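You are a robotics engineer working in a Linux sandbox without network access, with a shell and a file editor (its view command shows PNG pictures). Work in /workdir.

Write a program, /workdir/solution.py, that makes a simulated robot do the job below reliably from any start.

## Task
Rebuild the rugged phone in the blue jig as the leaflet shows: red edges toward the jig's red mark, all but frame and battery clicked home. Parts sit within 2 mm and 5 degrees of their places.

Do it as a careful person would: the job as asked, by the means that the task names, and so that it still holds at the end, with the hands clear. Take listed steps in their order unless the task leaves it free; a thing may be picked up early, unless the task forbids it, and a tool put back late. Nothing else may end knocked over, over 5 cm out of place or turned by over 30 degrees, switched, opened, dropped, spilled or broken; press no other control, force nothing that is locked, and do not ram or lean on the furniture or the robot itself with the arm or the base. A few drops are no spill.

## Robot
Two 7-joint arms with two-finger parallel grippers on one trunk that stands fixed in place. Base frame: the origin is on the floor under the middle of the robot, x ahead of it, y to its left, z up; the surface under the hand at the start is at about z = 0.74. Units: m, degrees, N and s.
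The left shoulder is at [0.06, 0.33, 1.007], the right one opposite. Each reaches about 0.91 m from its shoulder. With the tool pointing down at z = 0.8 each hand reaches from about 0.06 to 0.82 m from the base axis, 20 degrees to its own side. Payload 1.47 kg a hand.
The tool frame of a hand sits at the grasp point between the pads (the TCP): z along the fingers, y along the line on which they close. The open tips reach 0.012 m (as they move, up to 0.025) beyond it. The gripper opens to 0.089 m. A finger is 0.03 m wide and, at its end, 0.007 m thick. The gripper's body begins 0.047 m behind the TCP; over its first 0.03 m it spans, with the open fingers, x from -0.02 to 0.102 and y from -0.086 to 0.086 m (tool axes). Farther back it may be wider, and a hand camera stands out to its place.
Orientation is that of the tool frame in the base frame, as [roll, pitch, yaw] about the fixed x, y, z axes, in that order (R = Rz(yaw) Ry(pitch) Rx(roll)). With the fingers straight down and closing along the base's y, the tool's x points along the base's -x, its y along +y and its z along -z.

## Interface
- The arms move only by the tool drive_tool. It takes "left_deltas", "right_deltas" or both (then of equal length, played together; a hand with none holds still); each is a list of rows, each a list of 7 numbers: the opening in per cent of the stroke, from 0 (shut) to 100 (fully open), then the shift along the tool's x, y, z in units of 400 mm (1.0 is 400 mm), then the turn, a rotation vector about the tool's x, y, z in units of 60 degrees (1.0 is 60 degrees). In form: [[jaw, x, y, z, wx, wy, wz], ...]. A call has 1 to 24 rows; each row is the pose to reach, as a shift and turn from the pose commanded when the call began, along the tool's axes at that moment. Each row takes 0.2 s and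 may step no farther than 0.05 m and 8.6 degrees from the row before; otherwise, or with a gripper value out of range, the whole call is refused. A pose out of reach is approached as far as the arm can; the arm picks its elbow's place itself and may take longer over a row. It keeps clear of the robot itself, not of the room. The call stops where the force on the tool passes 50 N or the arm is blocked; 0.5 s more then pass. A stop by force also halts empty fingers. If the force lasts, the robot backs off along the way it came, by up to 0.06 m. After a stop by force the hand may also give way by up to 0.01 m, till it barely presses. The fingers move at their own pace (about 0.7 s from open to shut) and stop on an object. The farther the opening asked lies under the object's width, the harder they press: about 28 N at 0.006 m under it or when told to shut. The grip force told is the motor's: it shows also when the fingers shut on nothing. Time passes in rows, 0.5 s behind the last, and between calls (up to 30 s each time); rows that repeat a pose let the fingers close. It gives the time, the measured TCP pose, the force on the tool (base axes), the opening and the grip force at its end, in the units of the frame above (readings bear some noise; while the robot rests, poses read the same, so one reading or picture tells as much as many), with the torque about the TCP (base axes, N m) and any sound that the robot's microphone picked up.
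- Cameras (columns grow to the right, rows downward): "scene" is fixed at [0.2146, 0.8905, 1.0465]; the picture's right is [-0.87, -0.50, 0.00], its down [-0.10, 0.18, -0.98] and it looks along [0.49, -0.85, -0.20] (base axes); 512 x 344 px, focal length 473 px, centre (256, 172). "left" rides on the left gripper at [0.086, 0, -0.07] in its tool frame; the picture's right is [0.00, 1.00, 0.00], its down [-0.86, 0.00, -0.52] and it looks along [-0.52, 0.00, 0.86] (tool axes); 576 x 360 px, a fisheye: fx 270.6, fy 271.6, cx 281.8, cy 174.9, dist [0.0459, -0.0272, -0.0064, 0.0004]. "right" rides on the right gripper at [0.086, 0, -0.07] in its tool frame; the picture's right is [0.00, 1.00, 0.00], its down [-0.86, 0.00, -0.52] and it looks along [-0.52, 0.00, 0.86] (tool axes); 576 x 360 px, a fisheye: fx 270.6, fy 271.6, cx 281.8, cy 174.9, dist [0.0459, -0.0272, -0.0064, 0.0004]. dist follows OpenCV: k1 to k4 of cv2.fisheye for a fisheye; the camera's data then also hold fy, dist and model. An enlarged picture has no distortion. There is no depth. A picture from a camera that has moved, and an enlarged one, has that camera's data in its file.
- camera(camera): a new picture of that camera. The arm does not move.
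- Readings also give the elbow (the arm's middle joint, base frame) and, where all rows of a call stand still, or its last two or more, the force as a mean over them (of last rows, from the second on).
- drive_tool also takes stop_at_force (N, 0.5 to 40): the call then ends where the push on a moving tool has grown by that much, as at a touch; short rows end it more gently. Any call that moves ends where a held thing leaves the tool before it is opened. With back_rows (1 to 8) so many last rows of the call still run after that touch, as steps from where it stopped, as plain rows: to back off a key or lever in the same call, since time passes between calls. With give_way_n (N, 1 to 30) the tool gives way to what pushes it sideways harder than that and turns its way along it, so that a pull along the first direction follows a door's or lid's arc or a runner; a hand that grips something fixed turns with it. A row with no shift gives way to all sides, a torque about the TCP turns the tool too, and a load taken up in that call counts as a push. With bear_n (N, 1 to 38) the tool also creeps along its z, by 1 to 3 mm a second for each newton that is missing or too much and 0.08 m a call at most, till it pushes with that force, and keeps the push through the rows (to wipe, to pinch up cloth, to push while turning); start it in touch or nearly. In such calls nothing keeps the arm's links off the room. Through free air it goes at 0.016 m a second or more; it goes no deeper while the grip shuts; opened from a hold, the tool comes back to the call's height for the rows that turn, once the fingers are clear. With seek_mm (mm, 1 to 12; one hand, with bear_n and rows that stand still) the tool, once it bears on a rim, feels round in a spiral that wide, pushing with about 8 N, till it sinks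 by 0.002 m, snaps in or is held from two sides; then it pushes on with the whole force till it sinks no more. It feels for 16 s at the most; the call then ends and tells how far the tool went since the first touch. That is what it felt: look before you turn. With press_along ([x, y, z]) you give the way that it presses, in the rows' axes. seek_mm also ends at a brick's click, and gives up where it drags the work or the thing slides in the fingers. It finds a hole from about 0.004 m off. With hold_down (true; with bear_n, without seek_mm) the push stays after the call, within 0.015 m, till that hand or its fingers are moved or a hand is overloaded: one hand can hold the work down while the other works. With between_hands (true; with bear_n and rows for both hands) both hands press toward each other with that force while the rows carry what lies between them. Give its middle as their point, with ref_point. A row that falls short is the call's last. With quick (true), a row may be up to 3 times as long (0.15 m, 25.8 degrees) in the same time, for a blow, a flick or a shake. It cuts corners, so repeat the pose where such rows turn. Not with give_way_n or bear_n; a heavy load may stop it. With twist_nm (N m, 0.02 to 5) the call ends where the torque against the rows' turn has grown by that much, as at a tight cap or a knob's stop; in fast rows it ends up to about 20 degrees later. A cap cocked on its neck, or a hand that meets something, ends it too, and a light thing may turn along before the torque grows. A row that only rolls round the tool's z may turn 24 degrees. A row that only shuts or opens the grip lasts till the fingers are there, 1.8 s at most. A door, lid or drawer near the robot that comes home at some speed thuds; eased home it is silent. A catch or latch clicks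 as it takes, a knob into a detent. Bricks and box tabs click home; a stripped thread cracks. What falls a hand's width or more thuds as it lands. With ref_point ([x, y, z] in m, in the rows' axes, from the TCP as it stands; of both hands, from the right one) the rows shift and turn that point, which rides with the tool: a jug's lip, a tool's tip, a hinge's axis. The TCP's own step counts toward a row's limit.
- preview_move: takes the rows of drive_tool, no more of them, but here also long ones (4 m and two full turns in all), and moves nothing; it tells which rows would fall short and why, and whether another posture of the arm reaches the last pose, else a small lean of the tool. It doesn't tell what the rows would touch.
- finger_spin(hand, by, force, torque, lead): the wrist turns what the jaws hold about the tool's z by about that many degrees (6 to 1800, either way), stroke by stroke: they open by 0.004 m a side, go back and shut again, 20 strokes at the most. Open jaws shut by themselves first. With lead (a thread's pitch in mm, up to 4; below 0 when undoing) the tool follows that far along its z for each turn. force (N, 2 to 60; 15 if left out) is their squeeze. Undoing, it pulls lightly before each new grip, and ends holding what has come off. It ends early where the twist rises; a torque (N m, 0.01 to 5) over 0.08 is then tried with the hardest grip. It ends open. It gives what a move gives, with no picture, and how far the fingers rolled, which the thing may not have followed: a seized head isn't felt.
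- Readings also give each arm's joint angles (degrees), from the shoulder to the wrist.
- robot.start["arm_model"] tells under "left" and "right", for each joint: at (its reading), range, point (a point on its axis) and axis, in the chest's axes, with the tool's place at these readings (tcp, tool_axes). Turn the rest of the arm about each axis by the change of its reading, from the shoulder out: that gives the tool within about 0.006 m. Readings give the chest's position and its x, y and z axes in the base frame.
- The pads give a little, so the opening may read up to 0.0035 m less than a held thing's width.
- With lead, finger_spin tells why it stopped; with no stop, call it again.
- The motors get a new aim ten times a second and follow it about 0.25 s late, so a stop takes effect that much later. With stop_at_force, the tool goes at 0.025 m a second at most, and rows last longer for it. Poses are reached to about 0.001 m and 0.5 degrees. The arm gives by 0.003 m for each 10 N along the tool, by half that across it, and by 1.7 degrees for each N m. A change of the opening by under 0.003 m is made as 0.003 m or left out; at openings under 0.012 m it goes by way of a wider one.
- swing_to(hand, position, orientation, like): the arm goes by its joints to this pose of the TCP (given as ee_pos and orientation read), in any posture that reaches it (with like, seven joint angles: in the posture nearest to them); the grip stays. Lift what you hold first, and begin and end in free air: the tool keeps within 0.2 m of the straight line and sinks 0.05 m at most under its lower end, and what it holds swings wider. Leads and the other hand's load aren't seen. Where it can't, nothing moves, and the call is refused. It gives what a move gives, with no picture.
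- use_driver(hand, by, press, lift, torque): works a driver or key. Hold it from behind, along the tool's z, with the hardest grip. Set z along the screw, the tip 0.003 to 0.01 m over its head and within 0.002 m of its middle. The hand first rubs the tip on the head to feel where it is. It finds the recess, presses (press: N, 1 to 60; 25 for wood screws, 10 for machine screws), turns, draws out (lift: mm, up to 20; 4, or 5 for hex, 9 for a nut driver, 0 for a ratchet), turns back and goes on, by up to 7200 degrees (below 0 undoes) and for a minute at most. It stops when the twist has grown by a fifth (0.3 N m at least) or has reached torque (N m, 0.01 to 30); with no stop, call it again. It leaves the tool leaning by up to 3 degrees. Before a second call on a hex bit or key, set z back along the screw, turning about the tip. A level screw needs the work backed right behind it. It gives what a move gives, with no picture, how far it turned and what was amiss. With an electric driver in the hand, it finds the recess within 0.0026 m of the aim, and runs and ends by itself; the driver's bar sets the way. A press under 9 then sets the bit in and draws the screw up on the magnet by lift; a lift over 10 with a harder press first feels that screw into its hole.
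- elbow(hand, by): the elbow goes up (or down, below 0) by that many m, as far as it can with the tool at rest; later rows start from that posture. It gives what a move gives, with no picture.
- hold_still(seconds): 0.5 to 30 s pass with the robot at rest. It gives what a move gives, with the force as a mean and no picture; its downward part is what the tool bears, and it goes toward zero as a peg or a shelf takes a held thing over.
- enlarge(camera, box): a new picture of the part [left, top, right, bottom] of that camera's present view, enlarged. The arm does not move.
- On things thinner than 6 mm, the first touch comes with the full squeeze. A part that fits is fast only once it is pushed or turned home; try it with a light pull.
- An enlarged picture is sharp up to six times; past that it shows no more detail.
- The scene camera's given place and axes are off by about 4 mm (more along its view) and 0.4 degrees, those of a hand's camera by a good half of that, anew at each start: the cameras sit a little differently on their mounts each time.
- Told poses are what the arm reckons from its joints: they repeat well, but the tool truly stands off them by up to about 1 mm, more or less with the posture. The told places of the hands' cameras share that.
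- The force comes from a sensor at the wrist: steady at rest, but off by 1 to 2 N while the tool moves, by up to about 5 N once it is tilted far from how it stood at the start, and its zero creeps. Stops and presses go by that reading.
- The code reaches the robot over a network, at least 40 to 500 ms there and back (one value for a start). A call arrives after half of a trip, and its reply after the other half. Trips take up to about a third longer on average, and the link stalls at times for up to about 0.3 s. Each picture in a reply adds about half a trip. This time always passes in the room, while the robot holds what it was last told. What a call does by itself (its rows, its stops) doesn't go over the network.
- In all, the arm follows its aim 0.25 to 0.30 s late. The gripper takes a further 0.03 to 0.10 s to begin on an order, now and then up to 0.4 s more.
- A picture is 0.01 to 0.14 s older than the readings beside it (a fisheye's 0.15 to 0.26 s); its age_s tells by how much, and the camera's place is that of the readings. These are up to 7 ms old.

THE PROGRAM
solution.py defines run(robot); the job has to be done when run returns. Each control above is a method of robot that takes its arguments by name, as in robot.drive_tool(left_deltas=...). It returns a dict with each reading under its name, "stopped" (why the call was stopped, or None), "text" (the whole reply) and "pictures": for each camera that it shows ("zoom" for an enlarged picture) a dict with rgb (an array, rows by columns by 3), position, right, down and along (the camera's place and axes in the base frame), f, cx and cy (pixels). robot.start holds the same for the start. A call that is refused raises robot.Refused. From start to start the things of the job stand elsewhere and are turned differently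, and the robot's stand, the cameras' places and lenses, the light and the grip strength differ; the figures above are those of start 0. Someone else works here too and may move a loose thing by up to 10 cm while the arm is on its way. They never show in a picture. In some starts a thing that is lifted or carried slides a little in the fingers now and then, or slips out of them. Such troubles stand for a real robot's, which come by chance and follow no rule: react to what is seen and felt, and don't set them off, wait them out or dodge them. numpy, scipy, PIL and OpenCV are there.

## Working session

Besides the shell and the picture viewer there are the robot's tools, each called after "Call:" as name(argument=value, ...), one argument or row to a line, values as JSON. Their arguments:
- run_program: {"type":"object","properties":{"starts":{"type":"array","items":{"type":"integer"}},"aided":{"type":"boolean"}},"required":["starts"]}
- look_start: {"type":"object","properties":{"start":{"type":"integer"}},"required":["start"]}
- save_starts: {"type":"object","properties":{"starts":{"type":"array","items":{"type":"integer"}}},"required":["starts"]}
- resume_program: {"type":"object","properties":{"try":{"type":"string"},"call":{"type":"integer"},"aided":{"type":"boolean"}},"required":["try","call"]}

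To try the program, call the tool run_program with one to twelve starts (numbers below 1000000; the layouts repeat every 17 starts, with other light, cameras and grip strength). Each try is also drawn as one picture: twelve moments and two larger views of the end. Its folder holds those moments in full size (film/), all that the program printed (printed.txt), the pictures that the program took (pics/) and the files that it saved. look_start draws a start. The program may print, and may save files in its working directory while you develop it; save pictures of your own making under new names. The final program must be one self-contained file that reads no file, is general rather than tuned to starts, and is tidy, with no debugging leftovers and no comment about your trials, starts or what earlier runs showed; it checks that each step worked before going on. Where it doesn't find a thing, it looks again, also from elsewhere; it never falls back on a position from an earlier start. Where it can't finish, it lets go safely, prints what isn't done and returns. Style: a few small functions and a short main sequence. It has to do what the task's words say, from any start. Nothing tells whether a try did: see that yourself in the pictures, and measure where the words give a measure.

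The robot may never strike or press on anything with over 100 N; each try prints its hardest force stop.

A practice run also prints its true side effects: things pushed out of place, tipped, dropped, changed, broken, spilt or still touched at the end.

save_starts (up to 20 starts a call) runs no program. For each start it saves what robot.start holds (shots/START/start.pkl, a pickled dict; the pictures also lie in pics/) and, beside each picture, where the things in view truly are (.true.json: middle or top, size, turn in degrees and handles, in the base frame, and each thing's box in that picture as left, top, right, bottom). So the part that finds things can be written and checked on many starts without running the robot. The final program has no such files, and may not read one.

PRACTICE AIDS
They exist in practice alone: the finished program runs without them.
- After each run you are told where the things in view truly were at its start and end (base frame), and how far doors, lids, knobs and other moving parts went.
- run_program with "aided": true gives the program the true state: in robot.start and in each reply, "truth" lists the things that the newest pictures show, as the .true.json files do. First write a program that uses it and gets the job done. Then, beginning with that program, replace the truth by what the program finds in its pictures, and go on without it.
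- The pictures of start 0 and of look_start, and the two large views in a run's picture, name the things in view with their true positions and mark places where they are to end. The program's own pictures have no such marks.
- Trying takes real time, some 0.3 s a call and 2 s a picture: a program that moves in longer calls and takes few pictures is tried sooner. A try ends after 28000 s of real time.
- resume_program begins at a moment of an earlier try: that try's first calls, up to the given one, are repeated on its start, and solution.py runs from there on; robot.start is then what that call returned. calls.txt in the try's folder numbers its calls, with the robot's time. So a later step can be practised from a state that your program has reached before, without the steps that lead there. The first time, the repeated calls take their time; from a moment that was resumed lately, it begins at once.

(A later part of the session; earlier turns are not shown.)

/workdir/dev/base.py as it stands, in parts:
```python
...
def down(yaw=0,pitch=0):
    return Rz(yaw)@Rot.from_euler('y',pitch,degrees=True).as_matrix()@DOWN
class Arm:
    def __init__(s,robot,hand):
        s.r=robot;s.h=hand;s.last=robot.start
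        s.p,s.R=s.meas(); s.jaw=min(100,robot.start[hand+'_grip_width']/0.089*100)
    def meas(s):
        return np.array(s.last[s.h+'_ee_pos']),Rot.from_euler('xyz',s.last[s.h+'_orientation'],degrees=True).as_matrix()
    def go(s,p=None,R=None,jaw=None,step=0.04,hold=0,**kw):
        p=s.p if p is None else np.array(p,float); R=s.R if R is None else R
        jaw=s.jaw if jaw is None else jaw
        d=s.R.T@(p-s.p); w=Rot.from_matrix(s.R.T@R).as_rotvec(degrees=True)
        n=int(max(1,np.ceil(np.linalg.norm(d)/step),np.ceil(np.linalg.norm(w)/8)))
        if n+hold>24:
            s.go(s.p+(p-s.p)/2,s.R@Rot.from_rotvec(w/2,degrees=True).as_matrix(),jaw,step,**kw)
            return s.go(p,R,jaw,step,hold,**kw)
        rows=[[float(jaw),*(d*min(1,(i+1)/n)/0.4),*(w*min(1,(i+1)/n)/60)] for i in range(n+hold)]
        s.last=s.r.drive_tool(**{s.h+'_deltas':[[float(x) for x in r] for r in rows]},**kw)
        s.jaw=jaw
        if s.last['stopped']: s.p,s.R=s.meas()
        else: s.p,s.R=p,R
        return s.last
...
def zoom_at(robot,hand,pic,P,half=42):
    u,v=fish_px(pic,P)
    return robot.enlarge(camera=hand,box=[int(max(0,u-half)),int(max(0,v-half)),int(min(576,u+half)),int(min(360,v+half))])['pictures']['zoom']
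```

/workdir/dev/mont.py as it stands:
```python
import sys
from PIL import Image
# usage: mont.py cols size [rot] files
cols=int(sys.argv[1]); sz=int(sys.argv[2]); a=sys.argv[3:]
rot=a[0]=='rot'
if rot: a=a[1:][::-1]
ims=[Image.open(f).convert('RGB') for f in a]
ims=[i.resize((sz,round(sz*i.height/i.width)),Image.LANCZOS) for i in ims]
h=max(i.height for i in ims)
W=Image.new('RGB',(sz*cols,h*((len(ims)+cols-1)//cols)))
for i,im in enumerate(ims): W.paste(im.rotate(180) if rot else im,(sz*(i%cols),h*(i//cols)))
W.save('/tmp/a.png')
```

View /tmp/b.png

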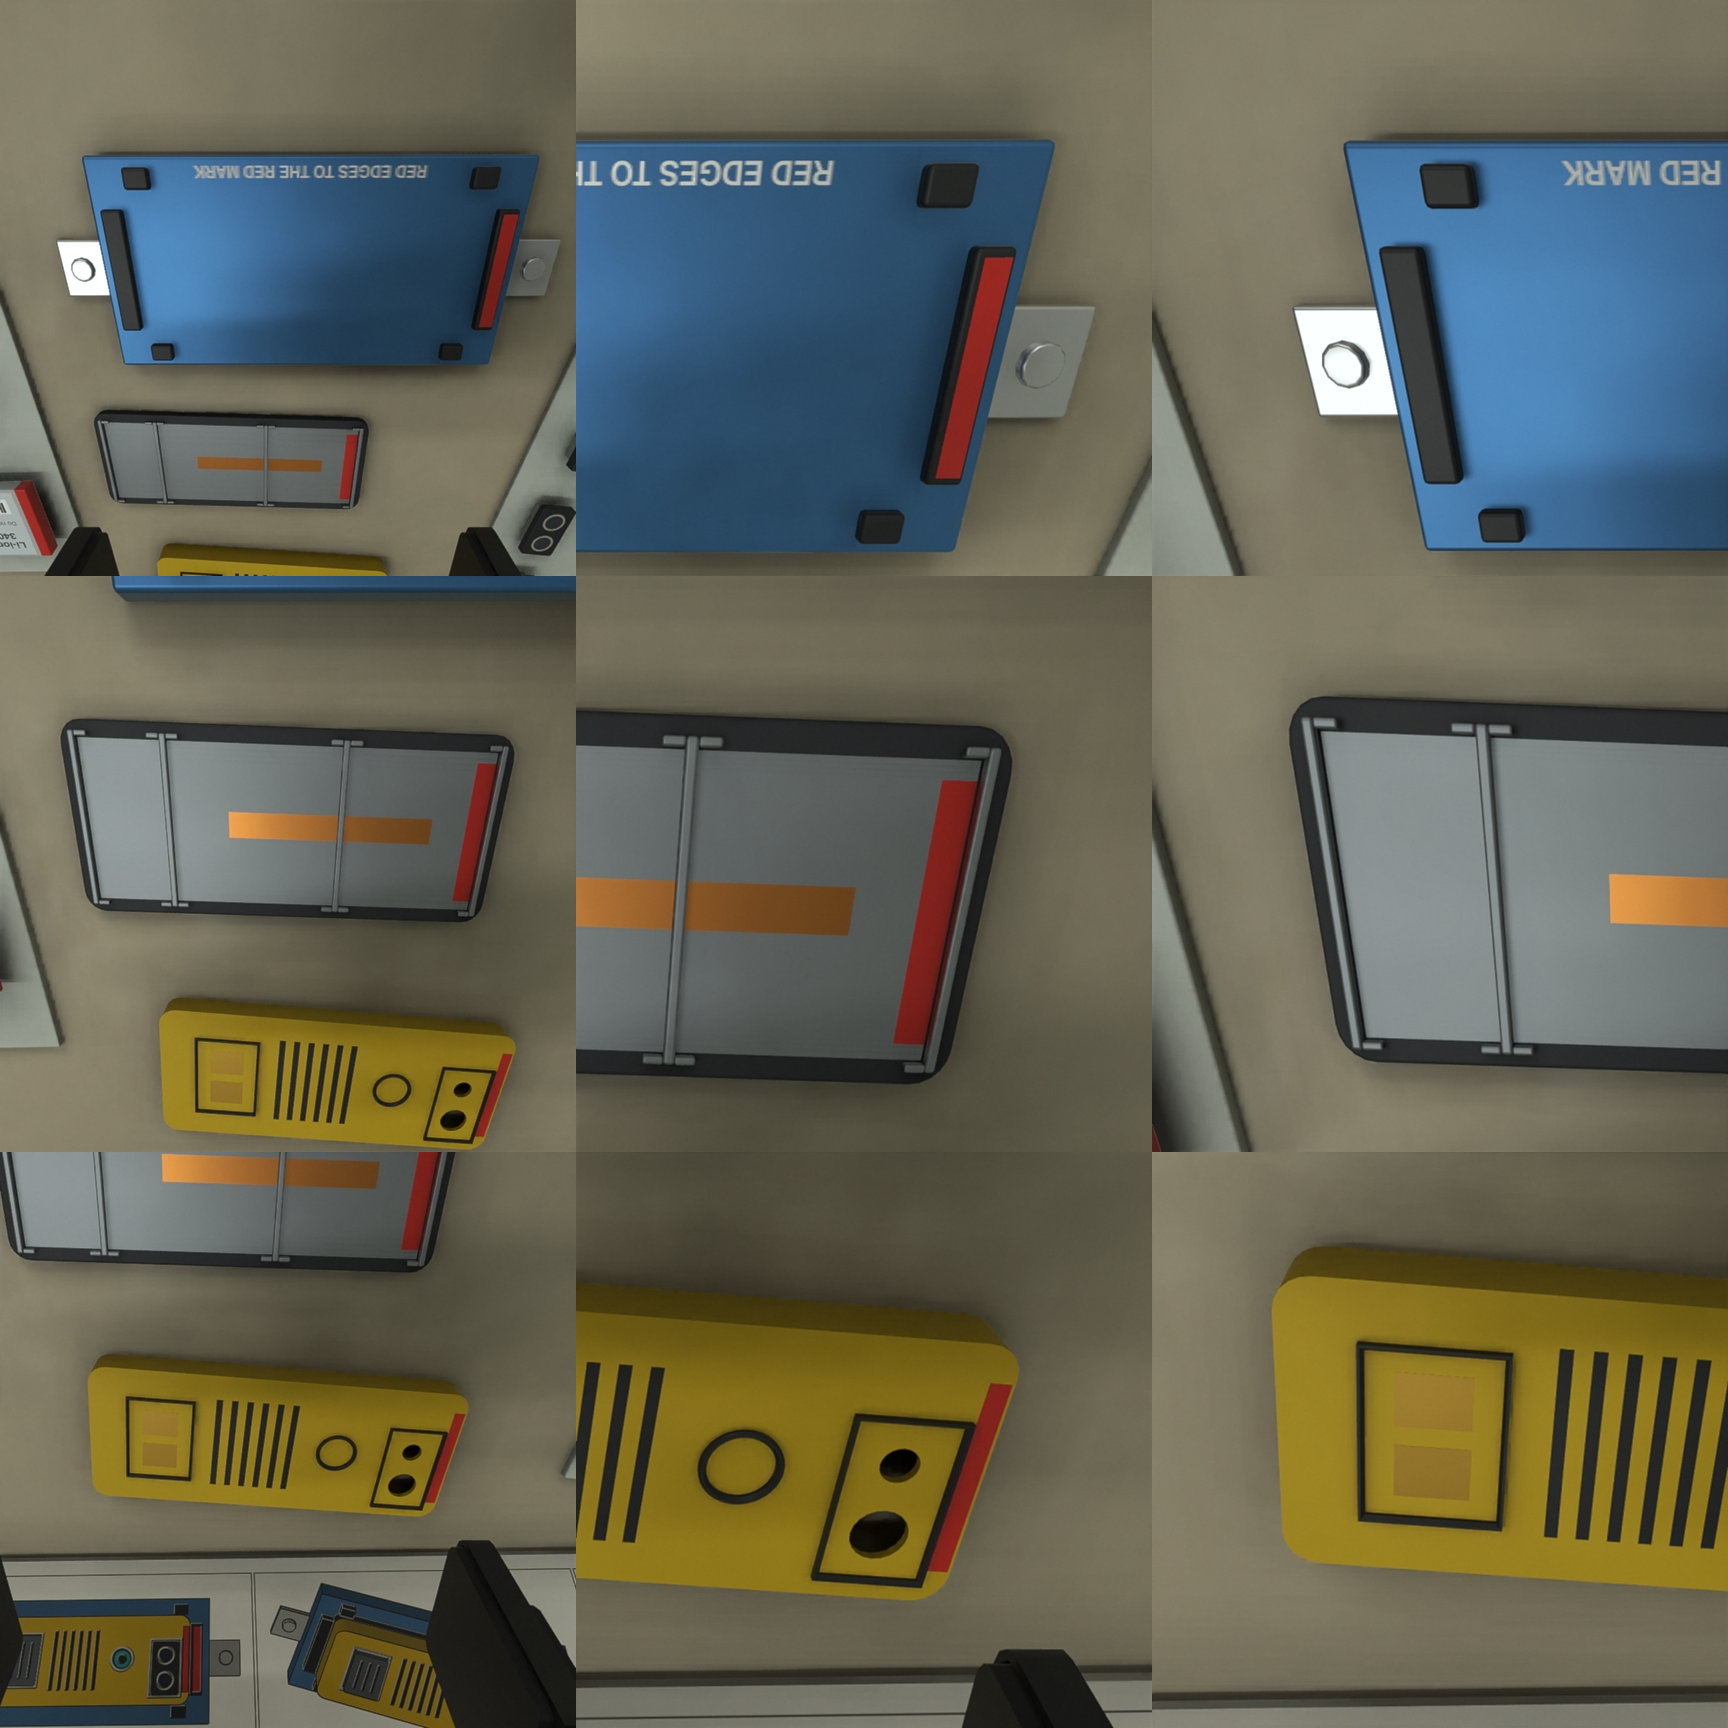

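View /tmp/a.png

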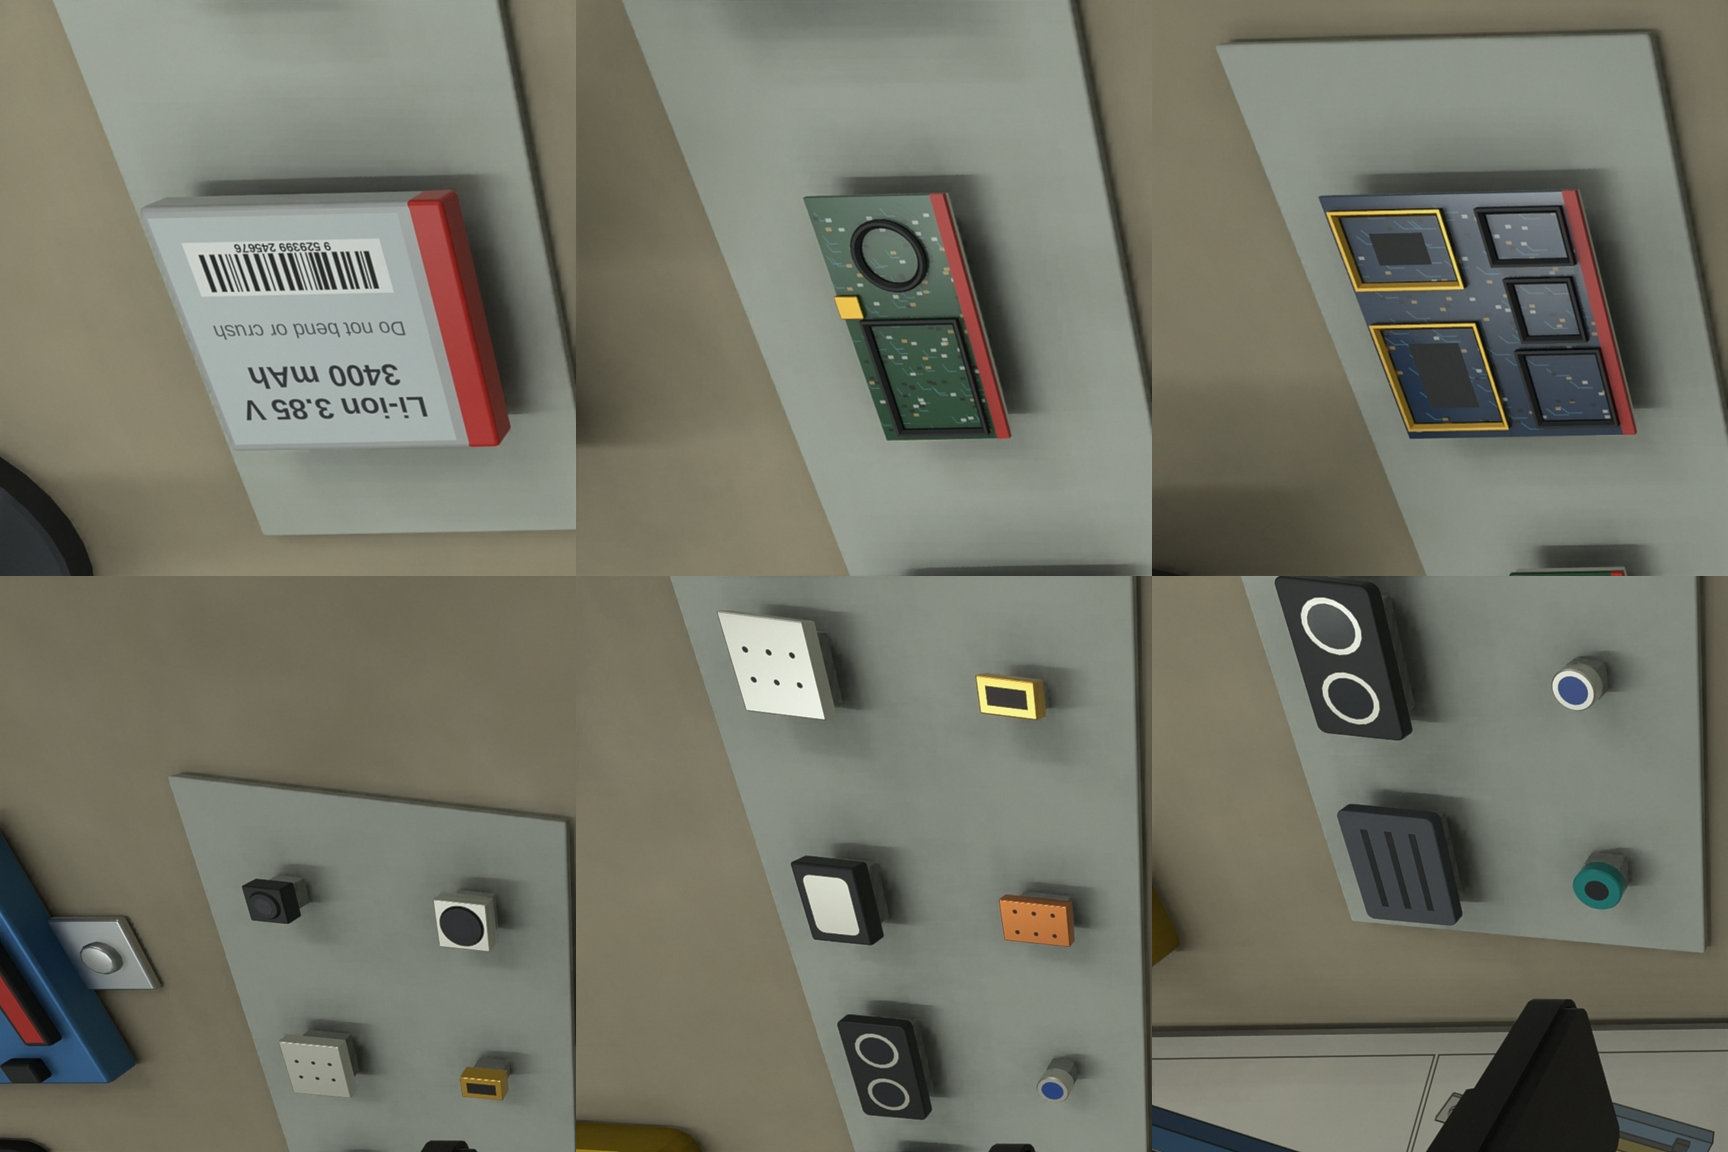

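```bash
cd /workdir; for f in runs/005_start0/pics/*left.json; do echo $f $(cut -c1-140 $f); done; cat runs/005_start0/calls.txt | tr '\n' ';'; python3 -c "
import json,glob,pickle
for s in range(17):
    T={}
    for f in glob.glob(f'shots/{s}/pics/*.true.json'):
        for t in json.load(open(f))['things']: T[t['name']]=t
    print(s,*[(n[:6],T[n]['centre'][:2],T[n]['yaw']) for n in ('screen frame','back shell','thick battery','card hatch','wide camera') if n in T], [n for n in T if 'jig' in n])
"
```

```text
runs/005_start0/pics/000_left.json {"position": [0.3168, 0.3503, 1.1112], "right": [0.0028, 1.0, -0.0], "down": [0.8562, -0.0024, 0.5166], "along": [0.5166, -0.0014, -0.8562],
runs/005_start0/pics/005_left.json {"position": [0.5444, 0.1998, 0.9502], "right": [0.0029, 1.0, -0.0004], "down": [0.8561, -0.0022, 0.5168], "along": [0.5168, -0.0018, -0.856
runs/005_start0/pics/010_left.json {"position": [0.6577, 0.1698, 0.9442], "right": [0.0026, 1.0, 0.0023], "down": [0.8561, -0.0033, 0.5168], "along": [0.5168, 0.0006, -0.8561]
runs/005_start0/pics/015_left.json {"position": [0.6604, 0.17, 0.9445], "right": [0.0024, 1.0, 0.0034], "down": [0.8563, -0.0038, 0.5165], "along": [0.5165, 0.0016, -0.8563],
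runs/005_start0/pics/021_left.json {"position": [0.6434, 0.1344, 0.9456], "right": [0.0059, 1.0, 0.0009], "down": [0.8555, -0.0055, 0.5179], "along": [0.5178, -0.0023, -0.8555
runs/005_start0/pics/024_left.json {"position": [0.5531, 0.1327, 0.9434], "right": [0.0062, 1.0, 0.001], "down": [0.856, -0.0059, 0.5169], "along": [0.5169, -0.0024, -0.856],
runs/005_start0/pics/027_left.json {"position": [0.4687, 0.1321, 0.9434], "right": [0.0061, 1.0, 0.0008], "down": [0.8562, -0.0056, 0.5166], "along": [0.5166, -0.0025, -0.8562
runs/005_start0/pics/031_left.json {"position": [0.4904, 0.5062, 0.9243], "right": [0.0062, 1.0, 0.0013], "down": [0.8559, -0.006, 0.5171], "along": [0.5171, -0.0022, -0.8559]
runs/005_start0/pics/034_left.json {"position": [0.6013, 0.4914, 0.9244], "right": [0.0066, 1.0, 0.0005], "down": [0.8559, -0.0058, 0.5172], "along": [0.5172, -0.0029, -0.8559
runs/005_start0/pics/037_left.json {"position": [0.6726, 0.4815, 0.9236], "right": [0.0065, 1.0, 0.0008], "down": [0.8536, -0.0061, 0.5209], "along": [0.5209, -0.0026, -0.8536
1 2.3 s drive_tool;2 3.8 s drive_tool;3 6.0 s drive_tool;4 6.0 s camera;5 6.1 s enlarge;6 6.2 s enlarge;7 6.3 s enlarge;8 8.4 s drive_tool;9 8.5 s camera;10 8.5 s enlarge;11 8.6 s enlarge;12 8.7 s enlarge;13 9.6 s drive_tool;14 9.6 s camera;15 9.7 s enlarge;16 9.8 s enlarge;17 9.9 s enlarge;18 11.1 s drive_tool;19 11.2 s camera;20 11.3 s enlarge;21 13.1 s drive_tool;22 13.2 s camera;23 13.3 s enlarge;24 15.1 s drive_tool;25 15.2 s camera;26 15.3 s enlarge;27 18.5 s drive_tool;28 18.6 s camera;29 18.6 s enlarge;30 20.5 s drive_tool;31 20.6 s camera;32 20.6 s enlarge;33 22.1 s drive_tool;34 22.1 s camera;35 22.2 s enlarge;0 ('screen', [0.678, 0.17], -92.0) ('back s', [0.779, 0.19], -95.0) ('thick ', [0.71, 0.03], -89.0) ('card h', [0.776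, 0.349], -97.0) ('wide c', [0.554, 0.376], -97.0) []
1 ('screen', [0.433, 0.227], 110.0) ('back s', [0.709, 0.196], -119.0) ('thick ', [0.749, 0.031], -89.0) ('card h', [0.777, 0.373], -88.0) ('wide c', [0.554, 0.365], -88.0) []
2 ('screen', [0.687, 0.177], 100.0) ('back s', [0.786, 0.195], -82.0) ('thick ', [0.75, 0.03], -89.0) ('card h', [0.71, 0.336], -96.0) ('wide c', [0.488, 0.36], -96.0) []
3 ('screen', [0.628, 0.201], -92.0) ('back s', [0.721, 0.193], -81.0) ('thick ', [0.692, 0.048], -83.0) ('card h', [0.702, 0.344], -96.0) ('wide c', [0.479, 0.367], -96.0) []
4 ('screen', [0.644, 0.23], -94.0) ('back s', [0.737, 0.209], -86.0) ('thick ', [0.682, 0.026], -94.0) ('card h', [0.662, 0.36], -91.0) ('wide c', [0.438, 0.364], -91.0) []
5 ('screen', [0.692, 0.264], -91.0) ('back s', [0.78, 0.26], -90.0) ('thick ', [0.725, 0.079], -93.0) ('card h', [0.757, 0.414], -94.0) ('wide c', [0.533, 0.428], -94.0) []
6 ('screen', [0.418, 0.213], 59.0) ('back s', [0.712, 0.249], -95.0) ('thick ', [0.671, 0.028], -89.0) ('card h', [0.711, 0.374], -91.0) ('wide c', [0.487, 0.377], -91.0) []
7 ('screen', [0.646, 0.206], 87.0) ('back s', [0.728, 0.213], -91.0) ('thick ', [0.709, 0.039], -91.0) ('card h', [0.725, 0.354], -91.0) ('wide c', [0.501, 0.359], -91.0) []
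8 ('screen', [0.694, 0.241], -80.0) ('back s', [0.796, 0.277], -96.0) ('thick ', [0.772, 0.087], -86.0) ('card h', [0.784, 0.425], -92.0) ('wide c', [0.56, 0.431], -92.0) []
9 ('screen', [0.44, 0.231], -57.0) ('back s', [0.709, 0.222], -28.0) ('thick ', [0.755, 0.07], -90.0) ('card h', [0.789, 0.428], -87.0) ('wide c', [0.566, 0.417], -87.0) []
10 ('screen', [0.689, 0.241], -85.0) ('back s', [0.778, 0.296], 91.0) ('thick ', [0.708, 0.096], -91.0) ('card h', [0.785, 0.436], -90.0) ('wide c', [0.561, 0.435], -90.0) []
11 ('screen', [0.675, 0.263], -90.0) ('back s', [0.762, 0.291], -95.0) ('thick ', [0.679, 0.126], -91.0) ('card h', [0.785, 0.464], -94.0) ('wide c', [0.562, 0.481], -94.0) []
12 ('screen', [0.727, 0.229], 93.0) ('back s', [0.814, 0.186], -88.0) ('thick ', [0.804, 0.05], -88.0) ('card h', [0.748, 0.358], -88.0) ('wide c', [0.524, 0.351], -88.0) []
13 ('screen', [0.636, 0.182], -93.0) ('back s', [0.732, 0.2], -92.0) ('thick ', [0.616, 0.034], -89.0) ('card h', [0.72, 0.372], -83.0) ('wide c', [0.497, 0.344], -83.0) []
14 ('screen', [0.735, 0.202], 89.0) ('back s', [0.827, 0.19], 95.0) ('thick ', [0.805, 0.02], -90.0) ('card h', [0.828, 0.355], -90.0) ('wide c', [0.604, 0.354], -90.0) []
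15 ('screen', [0.689, 0.233], 91.0) ('back s', [0.775, 0.258], -85.0) ('thick ', [0.755, 0.07], -90.0) ('card h', [0.73, 0.391], -98.0) ('wide c', [0.508, 0.423], -98.0) []
16 ('screen', [0.388, 0.239], 96.0) ('back s', [0.691, 0.222], -5.0) ('thick ', [0.631, 0.069], -90.0) ('card h', [0.726, 0.41], -92.0) ('wide c', [0.502, 0.417], -92.0) []
```

View /workdir/runs/005_start0/film.png

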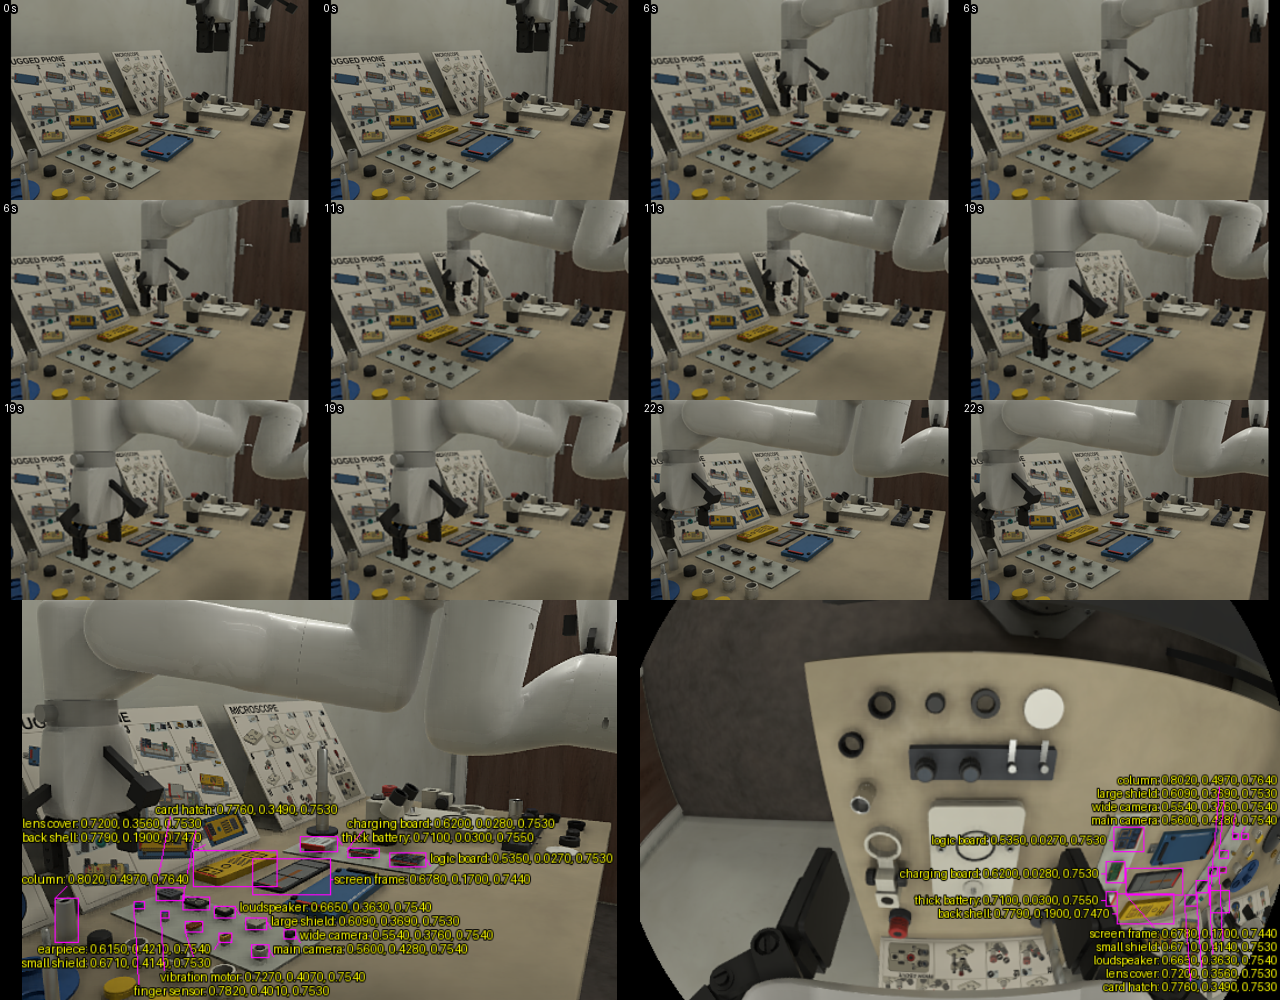

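```bash
cd /workdir; python3 - <<'EOF'
import re
s=open('dev/base.py').read()
s=s.replace("""        if s.last['stopped']: s.p,s.R=s.meas()
        else: s.p,s.R=p,R""","""        s.p,s.R=s.meas()""")
open('dev/base.py','w').write(s)
EOF
cat dev/base.py > solution.py; cat >> solution.py <<'EOF'
def run(robot):
    L=Arm(robot,'left'); Rr=Arm(robot,'right')
    Rr.go([0.3,-0.3,1.06])
    L.go([0.55,0.25,0.85])
    def prev(p,R):
        d=L.R.T@(np.array(p)-L.p); w=Rot.from_matrix(L.R.T@R).as_rotvec(degrees=True)
        r=robot.preview_move(left_deltas=[[100,*map(float,d/0.4),*map(float,w/60)]])
        return r
    r=prev([0.6,0.25,0.8],down(0,0)); print(r.keys(), r['text'])
    for p in ([0.76,0.33,0.78],[0.78,0.33,0.78],[0.83,0.40,0.78],[0.805,0.02,0.78]):
        for t in (0,10,15,20,25,30):
            print(p,t,prev(p,down(0,-t))['text'][:260].replace('\n',' '))
    for yaw in (90,-90,180,45,-45,135,-135):
        print(yaw,prev([0.68,0.2,0.78],down(yaw,0))['text'][:300].replace('\n',' '))
    L.go([0.40,0.2,0.80])
    for jaw in (100,80,65,50,35,20,10,0):
        L.go([0.40,0.2,0.775],down(),jaw=jaw,hold=5)
        r=L.go([0.40,0.2,0.745],stop_at_force=2,step=0.002)
        print(jaw,r['left_grip_width'],r['left_ee_pos'],r['left_force'],r['stopped'],r['clock'])
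    print(r['text'])
    L.go([0.40,0.2,0.9],jaw=20,hold=4)
    Rr.go([0.40,-0.05,0.96],down(90,-59),hold=3); print(Rr.last['text'])
    pic=robot.camera(camera='right')['pictures']['right']
    zoom_at(robot,'right',pic,L.p,60)
    L.go(R=down(-90),hold=3)
    zoom_at(robot,'right',pic,L.p,60)
    pic=robot.camera(camera='left')['pictures']['left']
    zoom_at(robot,'left',pic,L.p-[0,0,0.02],60)
EOF
```

```text
(no output)
```

Call:
run_program(
  starts=[0],
  aided=true,
)

```text
start 0: the program ran to its end; ended at 50 s after 59 calls; force stops 0; side effects: none; picture: runs/006_start0/film.png
truly, at the start (base frame, m): screen frame middle [0.678, 0.17, 0.744], turned -92.0 degrees; thick battery middle [0.71, 0.03, 0.755], turned -89.0 degrees; logic board middle [0.535, 0.027, 0.753], turned -89.0 degrees; charging board middle [0.62, 0.028, 0.753], turned -89.0 degrees; main camera middle [0.56, 0.428, 0.754], turned -97.0 degrees; wide camera middle [0.554, 0.376, 0.754], turned -97.0 degrees; earpiece middle [0.615, 0.421, 0.754], turned -97.0 degrees; large shield middle [0.609, 0.369, 0.753], turned -97.0 degrees; small shield middle [0.671, 0.414, 0.753], turned -97.0 degrees; loudspeaker middle [0.665, 0.363, 0.754], turned -97.0 degrees; vibration motor middle [0.727, 0.407, 0.754], turned -97.0 degrees; back shell middle [0.779, 0.19, 0.747], turned -95.0 degrees; lens cover middle [0.72, 0.356, 0.753], turned -97.0 degrees; finger sensor middle [0.782, 0.401, 0.753], turned -97.0 degrees; card hatch middle [0.776, 0.349, 0.753], turned -97.0 degrees; stage clip middle [0.374, -0.17, 0.759], turned 180.0 degrees
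truly, at the end (base frame, m): screen frame middle [0.678, 0.17, 0.744], turned -92.0 degrees; thick battery middle [0.71, 0.03, 0.755], turned -89.0 degrees; logic board middle [0.535, 0.027, 0.753], turned -89.0 degrees; charging board middle [0.62, 0.028, 0.753], turned -89.0 degrees; main camera middle [0.56, 0.428, 0.754], turned -97.0 degrees; wide camera middle [0.554, 0.376, 0.754], turned -97.0 degrees; earpiece middle [0.615, 0.421, 0.754], turned -97.0 degrees; large shield middle [0.609, 0.369, 0.753], turned -97.0 degrees; small shield middle [0.671, 0.414, 0.753], turned -97.0 degrees; loudspeaker middle [0.665, 0.363, 0.754], turned -97.0 degrees; vibration motor middle [0.727, 0.407, 0.754], turned -97.0 degrees; back shell middle [0.779, 0.19, 0.747], turned -95.0 degrees; lens cover middle [0.72, 0.356, 0.753], turned -97.0 degrees; finger sensor middle [0.782, 0.401, 0.753], turned -97.0 degrees; card hatch middle [0.776, 0.349, 0.753], turned -97.0 degrees; stage clip middle [0.374, -0.17, 0.759], turned 180.0 degrees
2, 0.1998, 0.7652] [-0.4, -0.1, 0.8] stopped in row 7 (left hand): the force on the tool changed by as much as was asked; the commanded pose now lies on the row's line, as far along as the tool got 33.2
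10 0.0096 [0.4004, 0.2003, 0.765] [-0.2, 0.0, 0.4] stopped in row 7 (left hand): the force on the tool changed by as much as was asked; the commanded pose now lies on the row's line, as far along as the tool got 37.0
0 0.0 [0.3999, 0.2, 0.7641] [-0.1, -0.1, 0.5] stopped in row 7 (left hand): the force on the tool changed by as much as was asked; the commanded pose now lies on the row's line, as far along as the tool got 40.8
clock: 40.8
left_ee_pos: [0.3999, 0.2, 0.7641]
left_orientation: [180.0, 0.0, 179.8]
left_force: [-0.1, -0.1, 0.5]
left_wrist_torque: [0.02, -0.02, 0.0]
left_grip_width: 0.0
left_grasp_force: 20.7
left_joint angles: [-75.3, -34.5, 102.4, 146.4, 57.4, 41.0, 159.7]
left_elbow: [0.065, 0.147, 1.2419]
right_ee_pos: [0.2997, -0.3002, 1.0597]
right_orientation: [-180.0, 0.0, -180.0]
right_force: [0.1, 0.3, -0.3]
right_wrist_torque: [-0.03, 0.03, 0.01]
right_grip_width: 0.0887
right_grasp_force: 0.1
right_joint angles: [60.1, -59.0, -29.6, 137.9, -25.3, 96.8, -139.4]
right_elbow: [-0.0311, -0.5399, 1.1971]
left joints allow a turn about the tool's z of: [360.0, -20.0]
chest position: [0.0002, -0.0, 1.0071]
chest axes: [[1.0, 0.0, 0.0], [0.0, 1.0, 0.0], [0.0, 0.0, 1.0]]
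stopped in row 7 (left hand): the force on the tool changed by as much as was asked; the commanded pose now lies on the row's line, as far along as the tool got
clock: 46.1
left_ee_pos: [0.4001, 0.2003, 0.8996]
left_orientation: [180.0, 0.0, 179.8]
left_force: [0.0, 0.0, 0.2]
left_wrist_torque: [0.0, 0.0, 0.0]
left_grip_width: 0.018
left_grasp_force: 0.0
left_joint angles: [-51.5, -40.7, 66.5, 141.7, 41.6, 64.3, 167.5]
left_elbow: [-0.0119, 0.1631, 1.2431]
right_ee_pos: [0.3794, -0.0968, 0.9796]
right_orientation: [168.5, 48.2, -115.5]
right_force: [0.2, 1.3, -1.1]
right_wrist_torque: [-0.01, 0.01, 0.0]
right_grip_width: 0.0887
right_grasp_force: 0.1
right_joint angles: [104.4, -115.9, -69.6, 152.4, -80.0, 73.2, -175.4]
right_elbow: [0.1752, -0.581, 0.8951]
right hand out of reach, approached as far as the arm can: row 12 (row 12: joint 2, 7 at its end (1 is at the shoulder); short by 0.015 m and 6.0 degrees)
right joints allow a turn about the tool's z of: [360.0, 0.0]
chest position: [0.0002, -0.0, 1.0071]
chest axes: [[1.0, 0.0001, 0.0], [-0.0001, 1.0, 0.0], [0.0, 0.0, 1.0]]
```

```bash
cd /workdir; head -42 runs/006_start0/printed.txt | cut -c1-330; python3 dev/mont.py 3 576 runs/006_start0/pics/*zoom.png
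```

```text
dict_keys(['stopped', 'text', 'every row is in reach', 'truth', 'pictures']) every row is in reach
[0.76, 0.33, 0.78] 0 every row is in reach
[0.76, 0.33, 0.78] 10 every row is in reach
[0.76, 0.33, 0.78] 15 every row is in reach
[0.76, 0.33, 0.78] 20 every row is in reach
[0.76, 0.33, 0.78] 25 every row is in reach
[0.76, 0.33, 0.78] 30 every row is in reach
[0.78, 0.33, 0.78] 0 every row is in reach
[0.78, 0.33, 0.78] 10 every row is in reach
[0.78, 0.33, 0.78] 15 every row is in reach
[0.78, 0.33, 0.78] 20 every row is in reach
[0.78, 0.33, 0.78] 25 every row is in reach
[0.78, 0.33, 0.78] 30 every row is in reach
[0.83, 0.4, 0.78] 0 left hand would fall short: row 1 (row 1: joint 1 at its end (1 is at the shoulder); short by 0.054 m and 0.0 degrees; no clear posture reaches the last pose from here; it does with the tool turned by [0.0, -30.0, 0.0] degrees about the base axes)
[0.83, 0.4, 0.78] 10 left hand would fall short: row 1 (row 1: joint 1 at its end (1 is at the shoulder); short by 0.008 m and 0.0 degrees; no clear posture reaches the last pose from here; it does with the tool turned by [0.0, -15.0, 0.0] degrees about the base axes)
[0.83, 0.4, 0.78] 15 every row is in reach
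[0.83, 0.4, 0.78] 20 every row is in reach
[0.83, 0.4, 0.78] 25 every row is in reach
[0.83, 0.4, 0.78] 30 every row is in reach
[0.805, 0.02, 0.78] 0 left hand would fall short: row 1 (row 1: joint 7 at its end (1 is at the shoulder); short by 0.122 m and 0.0 degrees; no clear posture reaches the last pose from here)
[0.805, 0.02, 0.78] 10 left hand would fall short: row 1 (row 1: joint 7 at its end (1 is at the shoulder); short by 0.098 m and 2.0 degrees; no clear posture reaches the last pose from here)
[0.805, 0.02, 0.78] 15 left hand would fall short: row 1 (row 1: joint 7 at its end (1 is at the shoulder); short by 0.086 m and 4.0 degrees; no clear posture reaches the last pose from here; it does with the tool turned by [0.0, -30.0, 0.0] degrees about the base axes)
[0.805, 0.02, 0.78] 20 left hand would fall short: row 1 (row 1: joint 7 at its end (1 is at the shoulder); short by 0.072 m and 4.0 degrees; no clear posture reaches the last pose from here; it does with the tool turned by [0.0, -30.0, 0.0] degrees about the base axes)
[0.805, 0.02, 0.78] 25 left hand would fall short: row 1 (row 1: joint 7 at its end (1 is at the shoulder); short by 0.06 m and 5.0 degrees; another posture of the arm reaches the last pose)
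[0.805, 0.02, 0.78] 30 left hand would fall short: row 1 (row 1: joint 7 at its end (1 is at the shoulder); short by 0.047 m and 4.0 degrees; another posture of the arm reaches the last pose)
90 left hand would fall short: row 1 (row 1: joint 7 at its end (1 is at the shoulder); short by 0.105 m and 61.0 degrees; another posture of the arm reaches the last pose)
-90 every row is in reach
180 every row is in reach
45 left hand would fall short: row 1 (row 1: joint 7 at its end (1 is at the shoulder); short by 0.068 m and 20.0 degrees; another posture of the arm reaches the last pose)
-45 every row is in reach
135 left hand would fall short: row 1 (row 1: joint 7 at its end (1 is at the shoulder); short by 0.12 m and 104.0 degrees; another posture of the arm reaches the last pose)
-135 every row is in reach
100 0.0887 [0.4001, 0.1999, 0.7521] [0.1, -0.3, 0.2] stopped in row 14 (left hand): the force on the tool changed by as much as was asked; the commanded pose now lies on the row's line, as far along as the tool got 13.2
80 0.0707 [0.3997, 0.1997, 0.7584] [0.0, -0.1, 1.0] stopped in row 10 (left hand): the force on the tool changed by as much as was asked; the commanded pose now lies on the row's line, as far along as the tool got 17.7
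65 0.0577 [0.4005, 0.2006, 0.7618] [0.0, 0.0, 0.2] stopped in row 9 (left hand): the force on the tool changed by as much as was asked; the commanded pose now lies on the row's line, as far along as the tool got 21.8
50 0.045 [0.3999, 0.1999, 0.7636] [0.0, -0.1, 0.6] stopped in row 8 (left hand): the force on the tool changed by as much as was asked; the commanded pose now lies on the row's line, as far along as the tool got 25.7
35 0.0307 [0.3999, 0.1993, 0.7649] [0.1, -0.3, 0.7] stopped in row 7 (left hand): the force on the tool changed by as much as was asked; the commanded pose now lies on the row's line, as far along as the tool got 29.4
20 0.0177 [0.4002, 0.1998, 0.7652] [-0.4, -0.1, 0.8] stopped in row 7 (left hand): the force on the tool changed by as much as was asked; the commanded pose now lies on the row's line, as far along as the tool got 33.2
10 0.0096 [0.4004, 0.2003, 0.765] [-0.2, 0.0, 0.4] stopped in row 7 (left hand): the force on the tool changed by as much as was asked; the commanded pose now lies on the row's line, as far along as the tool got 37.0
0 0.0 [0.3999, 0.2, 0.7641] [-0.1, -0.1, 0.5] stopped in row 7 (left hand): the force on the tool changed by as much as was asked; the commanded pose now lies on the row's line, as far along as the tool got 40.8
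clock: 40.8
left_ee_pos: [0.3999, 0.2, 0.7641]
```

View /tmp/a.png

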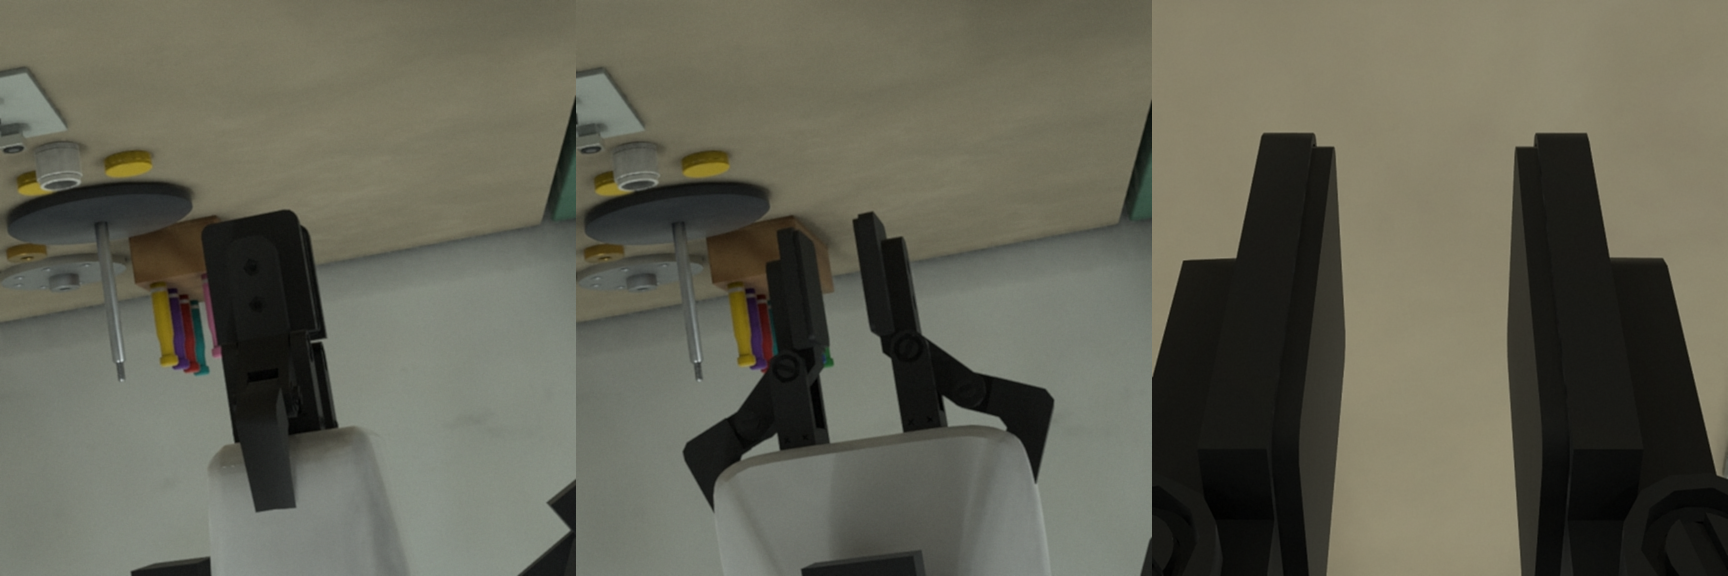

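```bash
cd /workdir; cat > dev/base.py <<'EOF'
import numpy as np, cv2, json
from scipy.spatial.transform import Rotation as Rot
from PIL import Image

def Rz(a): return Rot.from_euler('z',a,degrees=True).as_matrix()
DOWN=np.diag([-1.,1,-1])
def down(yaw=0,pitch=0):
    return Rot.from_euler('y',-pitch,degrees=True).as_matrix()@Rz(yaw)@DOWN
class Arm:
    def __init__(s,robot,hand):
        s.r=robot;s.h=hand;s.last=robot.start; s.yaw=0; s.tilt=0
        s.p,s.R=s.meas(); s.jaw=min(100,robot.start[hand+'_grip_width']/0.089*100)
    def meas(s):
        return np.array(s.last[s.h+'_ee_pos']),Rot.from_euler('xyz',s.last[s.h+'_orientation'],degrees=True).as_matrix()
    def go(s,p=None,yaw=None,tilt=None,jaw=None,step=0.04,hold=0,**kw):
        p=s.p if p is None else np.array(p,float)
        yaw=s.yaw if yaw is None else yaw; tilt=s.tilt if tilt is None else tilt
        jaw=s.jaw if jaw is None else jaw
        n=int(max(1,np.ceil(np.linalg.norm(p-s.p)/step),np.ceil(np.hypot(yaw-s.yaw,tilt-s.tilt)/7.5)))
        if n+hold>22:
            s.go((p+s.p)/2,(yaw+s.yaw)/2,(tilt+s.tilt)/2,jaw,step,**kw)
            return s.go(p,yaw,tilt,jaw,step,hold,**kw)
        rows=[]
        for i in range(n+hold):
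            a=min(1,(i+1)/n)
            d=s.R.T@(p-s.p)*a; w=Rot.from_matrix(s.R.T@down(s.yaw+a*(yaw-s.yaw),s.tilt+a*(tilt-s.tilt))).as_rotvec(degrees=True)
            rows.append([float(x) for x in (jaw,*(d/0.4),*(w/60))])
        s.last=s.r.drive_tool(**{s.h+'_deltas':rows},**kw)
        if 'out of reach' in s.last['text']: print('SHORT',p,yaw,[l for l in s.last['text'].split('\n') if 'out of reach' in l])
        s.jaw=jaw; s.yaw=yaw; s.tilt=tilt
        s.p,s.R=s.meas()
        return s.last
def save(pic,name): Image.fromarray(pic['rgb']).save(name)
CAM=np.array([0.086,0,-0.07])
def fish_px(pic,P):
    d=np.array(P)-pic['position']; x,y,z=d@pic['right'],d@pic['down'],d@pic['along']
    r=np.hypot(x,y); t=np.arctan2(r,z); k=pic['dist']; td=t*(1+k[0]*t**2+k[1]*t**4+k[2]*t**6+k[3]*t**8)
    return np.array([pic['cx']+pic['f']*td*x/max(r,1e-9),pic['cy']+pic['fy']*td*y/max(r,1e-9)])
def zoom_at(robot,arm,P,half=42):
    pic=dict(robot.start['pictures'][arm.h]); R=arm.R
    pic.update(position=arm.p+R@CAM,right=R@[0,1,0],down=R@[-0.857,0,-0.515],along=R@[-0.515,0,0.857])
    u,v=fish_px(pic,P)
    return robot.enlarge(camera=arm.h,box=[int(max(0,u-half)),int(max(0,v-half)),int(min(576,u+half)),int(min(360,v+half))])['pictures']['zoom']
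EOF
cat dev/base.py > solution.py; cat >> solution.py <<'EOF'
import pickle
def run(robot):
    L=Arm(robot,'left'); Rr=Arm(robot,'right')
    T={t['name']:np.array(t['centre']) for t in robot.start['truth']}
    Rr.go([0.3,-0.3,1.06])
    D=[]
    def view(tag,P,yaw,h,ahead,size,offs=((0,0,0),)):
        P=np.array(P); R=down(yaw)
        cam=P+[0,0,h]+R[:,0]*ahead
        L.go(cam-R@CAM,yaw,hold=6)
        for o in offs:
            z=zoom_at(robot,L,P+o,max(42,270*size/2/np.hypot(h,ahead)))
            z['tag']=tag; z['joints']=L.last['left_joint angles']; D.append(z)
        print(tag,yaw,L.p-(cam-R@CAM),L.last['left_orientation'],L.last['left_joint angles'])
    L.go([0.5,0.3,0.95])
    J=np.array([0.537,0.19,0.752])
    for yaw in (0,-90,-180,-270):
        view('jig',J,yaw,0.22,0.086,0.24)
        view('jig',J,yaw,0.14,0.086,0.21)
    for yaw in (-270,-180,-90):
        view('frame',T['screen frame'],yaw,0.135,0.07,0.085,[(0,0.05,0),(0,0,0),(0,-0.05,0)])
    for yaw in (-90,-270):
        view('shell',T['back shell'],yaw,0.135,0.07,0.085,[(0,0.05,0),(0,0,0),(0,-0.05,0)])
    view('shell',T['back shell'],0,0.135,0.11,0.085,[(0,0.05,0),(0,0,0),(0,-0.05,0)])
    for n in ('thick battery','charging board','logic board'):
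        view(n,T[n],-90,0.13,0.03,0.075)
        view(n,T[n],-90,0.115,0.11,0.075)
        view(n,T[n],-180,0.115,0.086,0.075)
    for n in ('wide camera','main camera','earpiece','large shield','loudspeaker','small shield','vibration motor','lens cover','card hatch','finger sensor'):
        if n not in T: T[n]=T['small shield']+T['lens cover']-T['loudspeaker'] if n[0]=='v' else T['small shield']+T['large shield']-T['loudspeaker']
        view(n,T[n],-90,0.12,0.03,0.045)
        view(n,T[n],-90,0.11,0.11,0.045)
        view(n,T[n],0,0.11,0.1,0.045)
    pickle.dump(D,open('D.pkl','wb'))
    L.go([0.5,0.2,0.85],-180,hold=5)
    p=L.p.copy()
    for d in ([0.0003,0,0],[0,0.0003,0],[0,0,0.0003],[-0.0005,0,0],[0,-0.0005,0],[0.002,0.002,-0.002],[0,0,-0.02]):
        p=p+d
        for k in range(2):
            L.go(p,hold=2); print(d,((L.p-p)*1000).round(2),L.last['left_orientation'])
EOF
```

```text
(no output)
```

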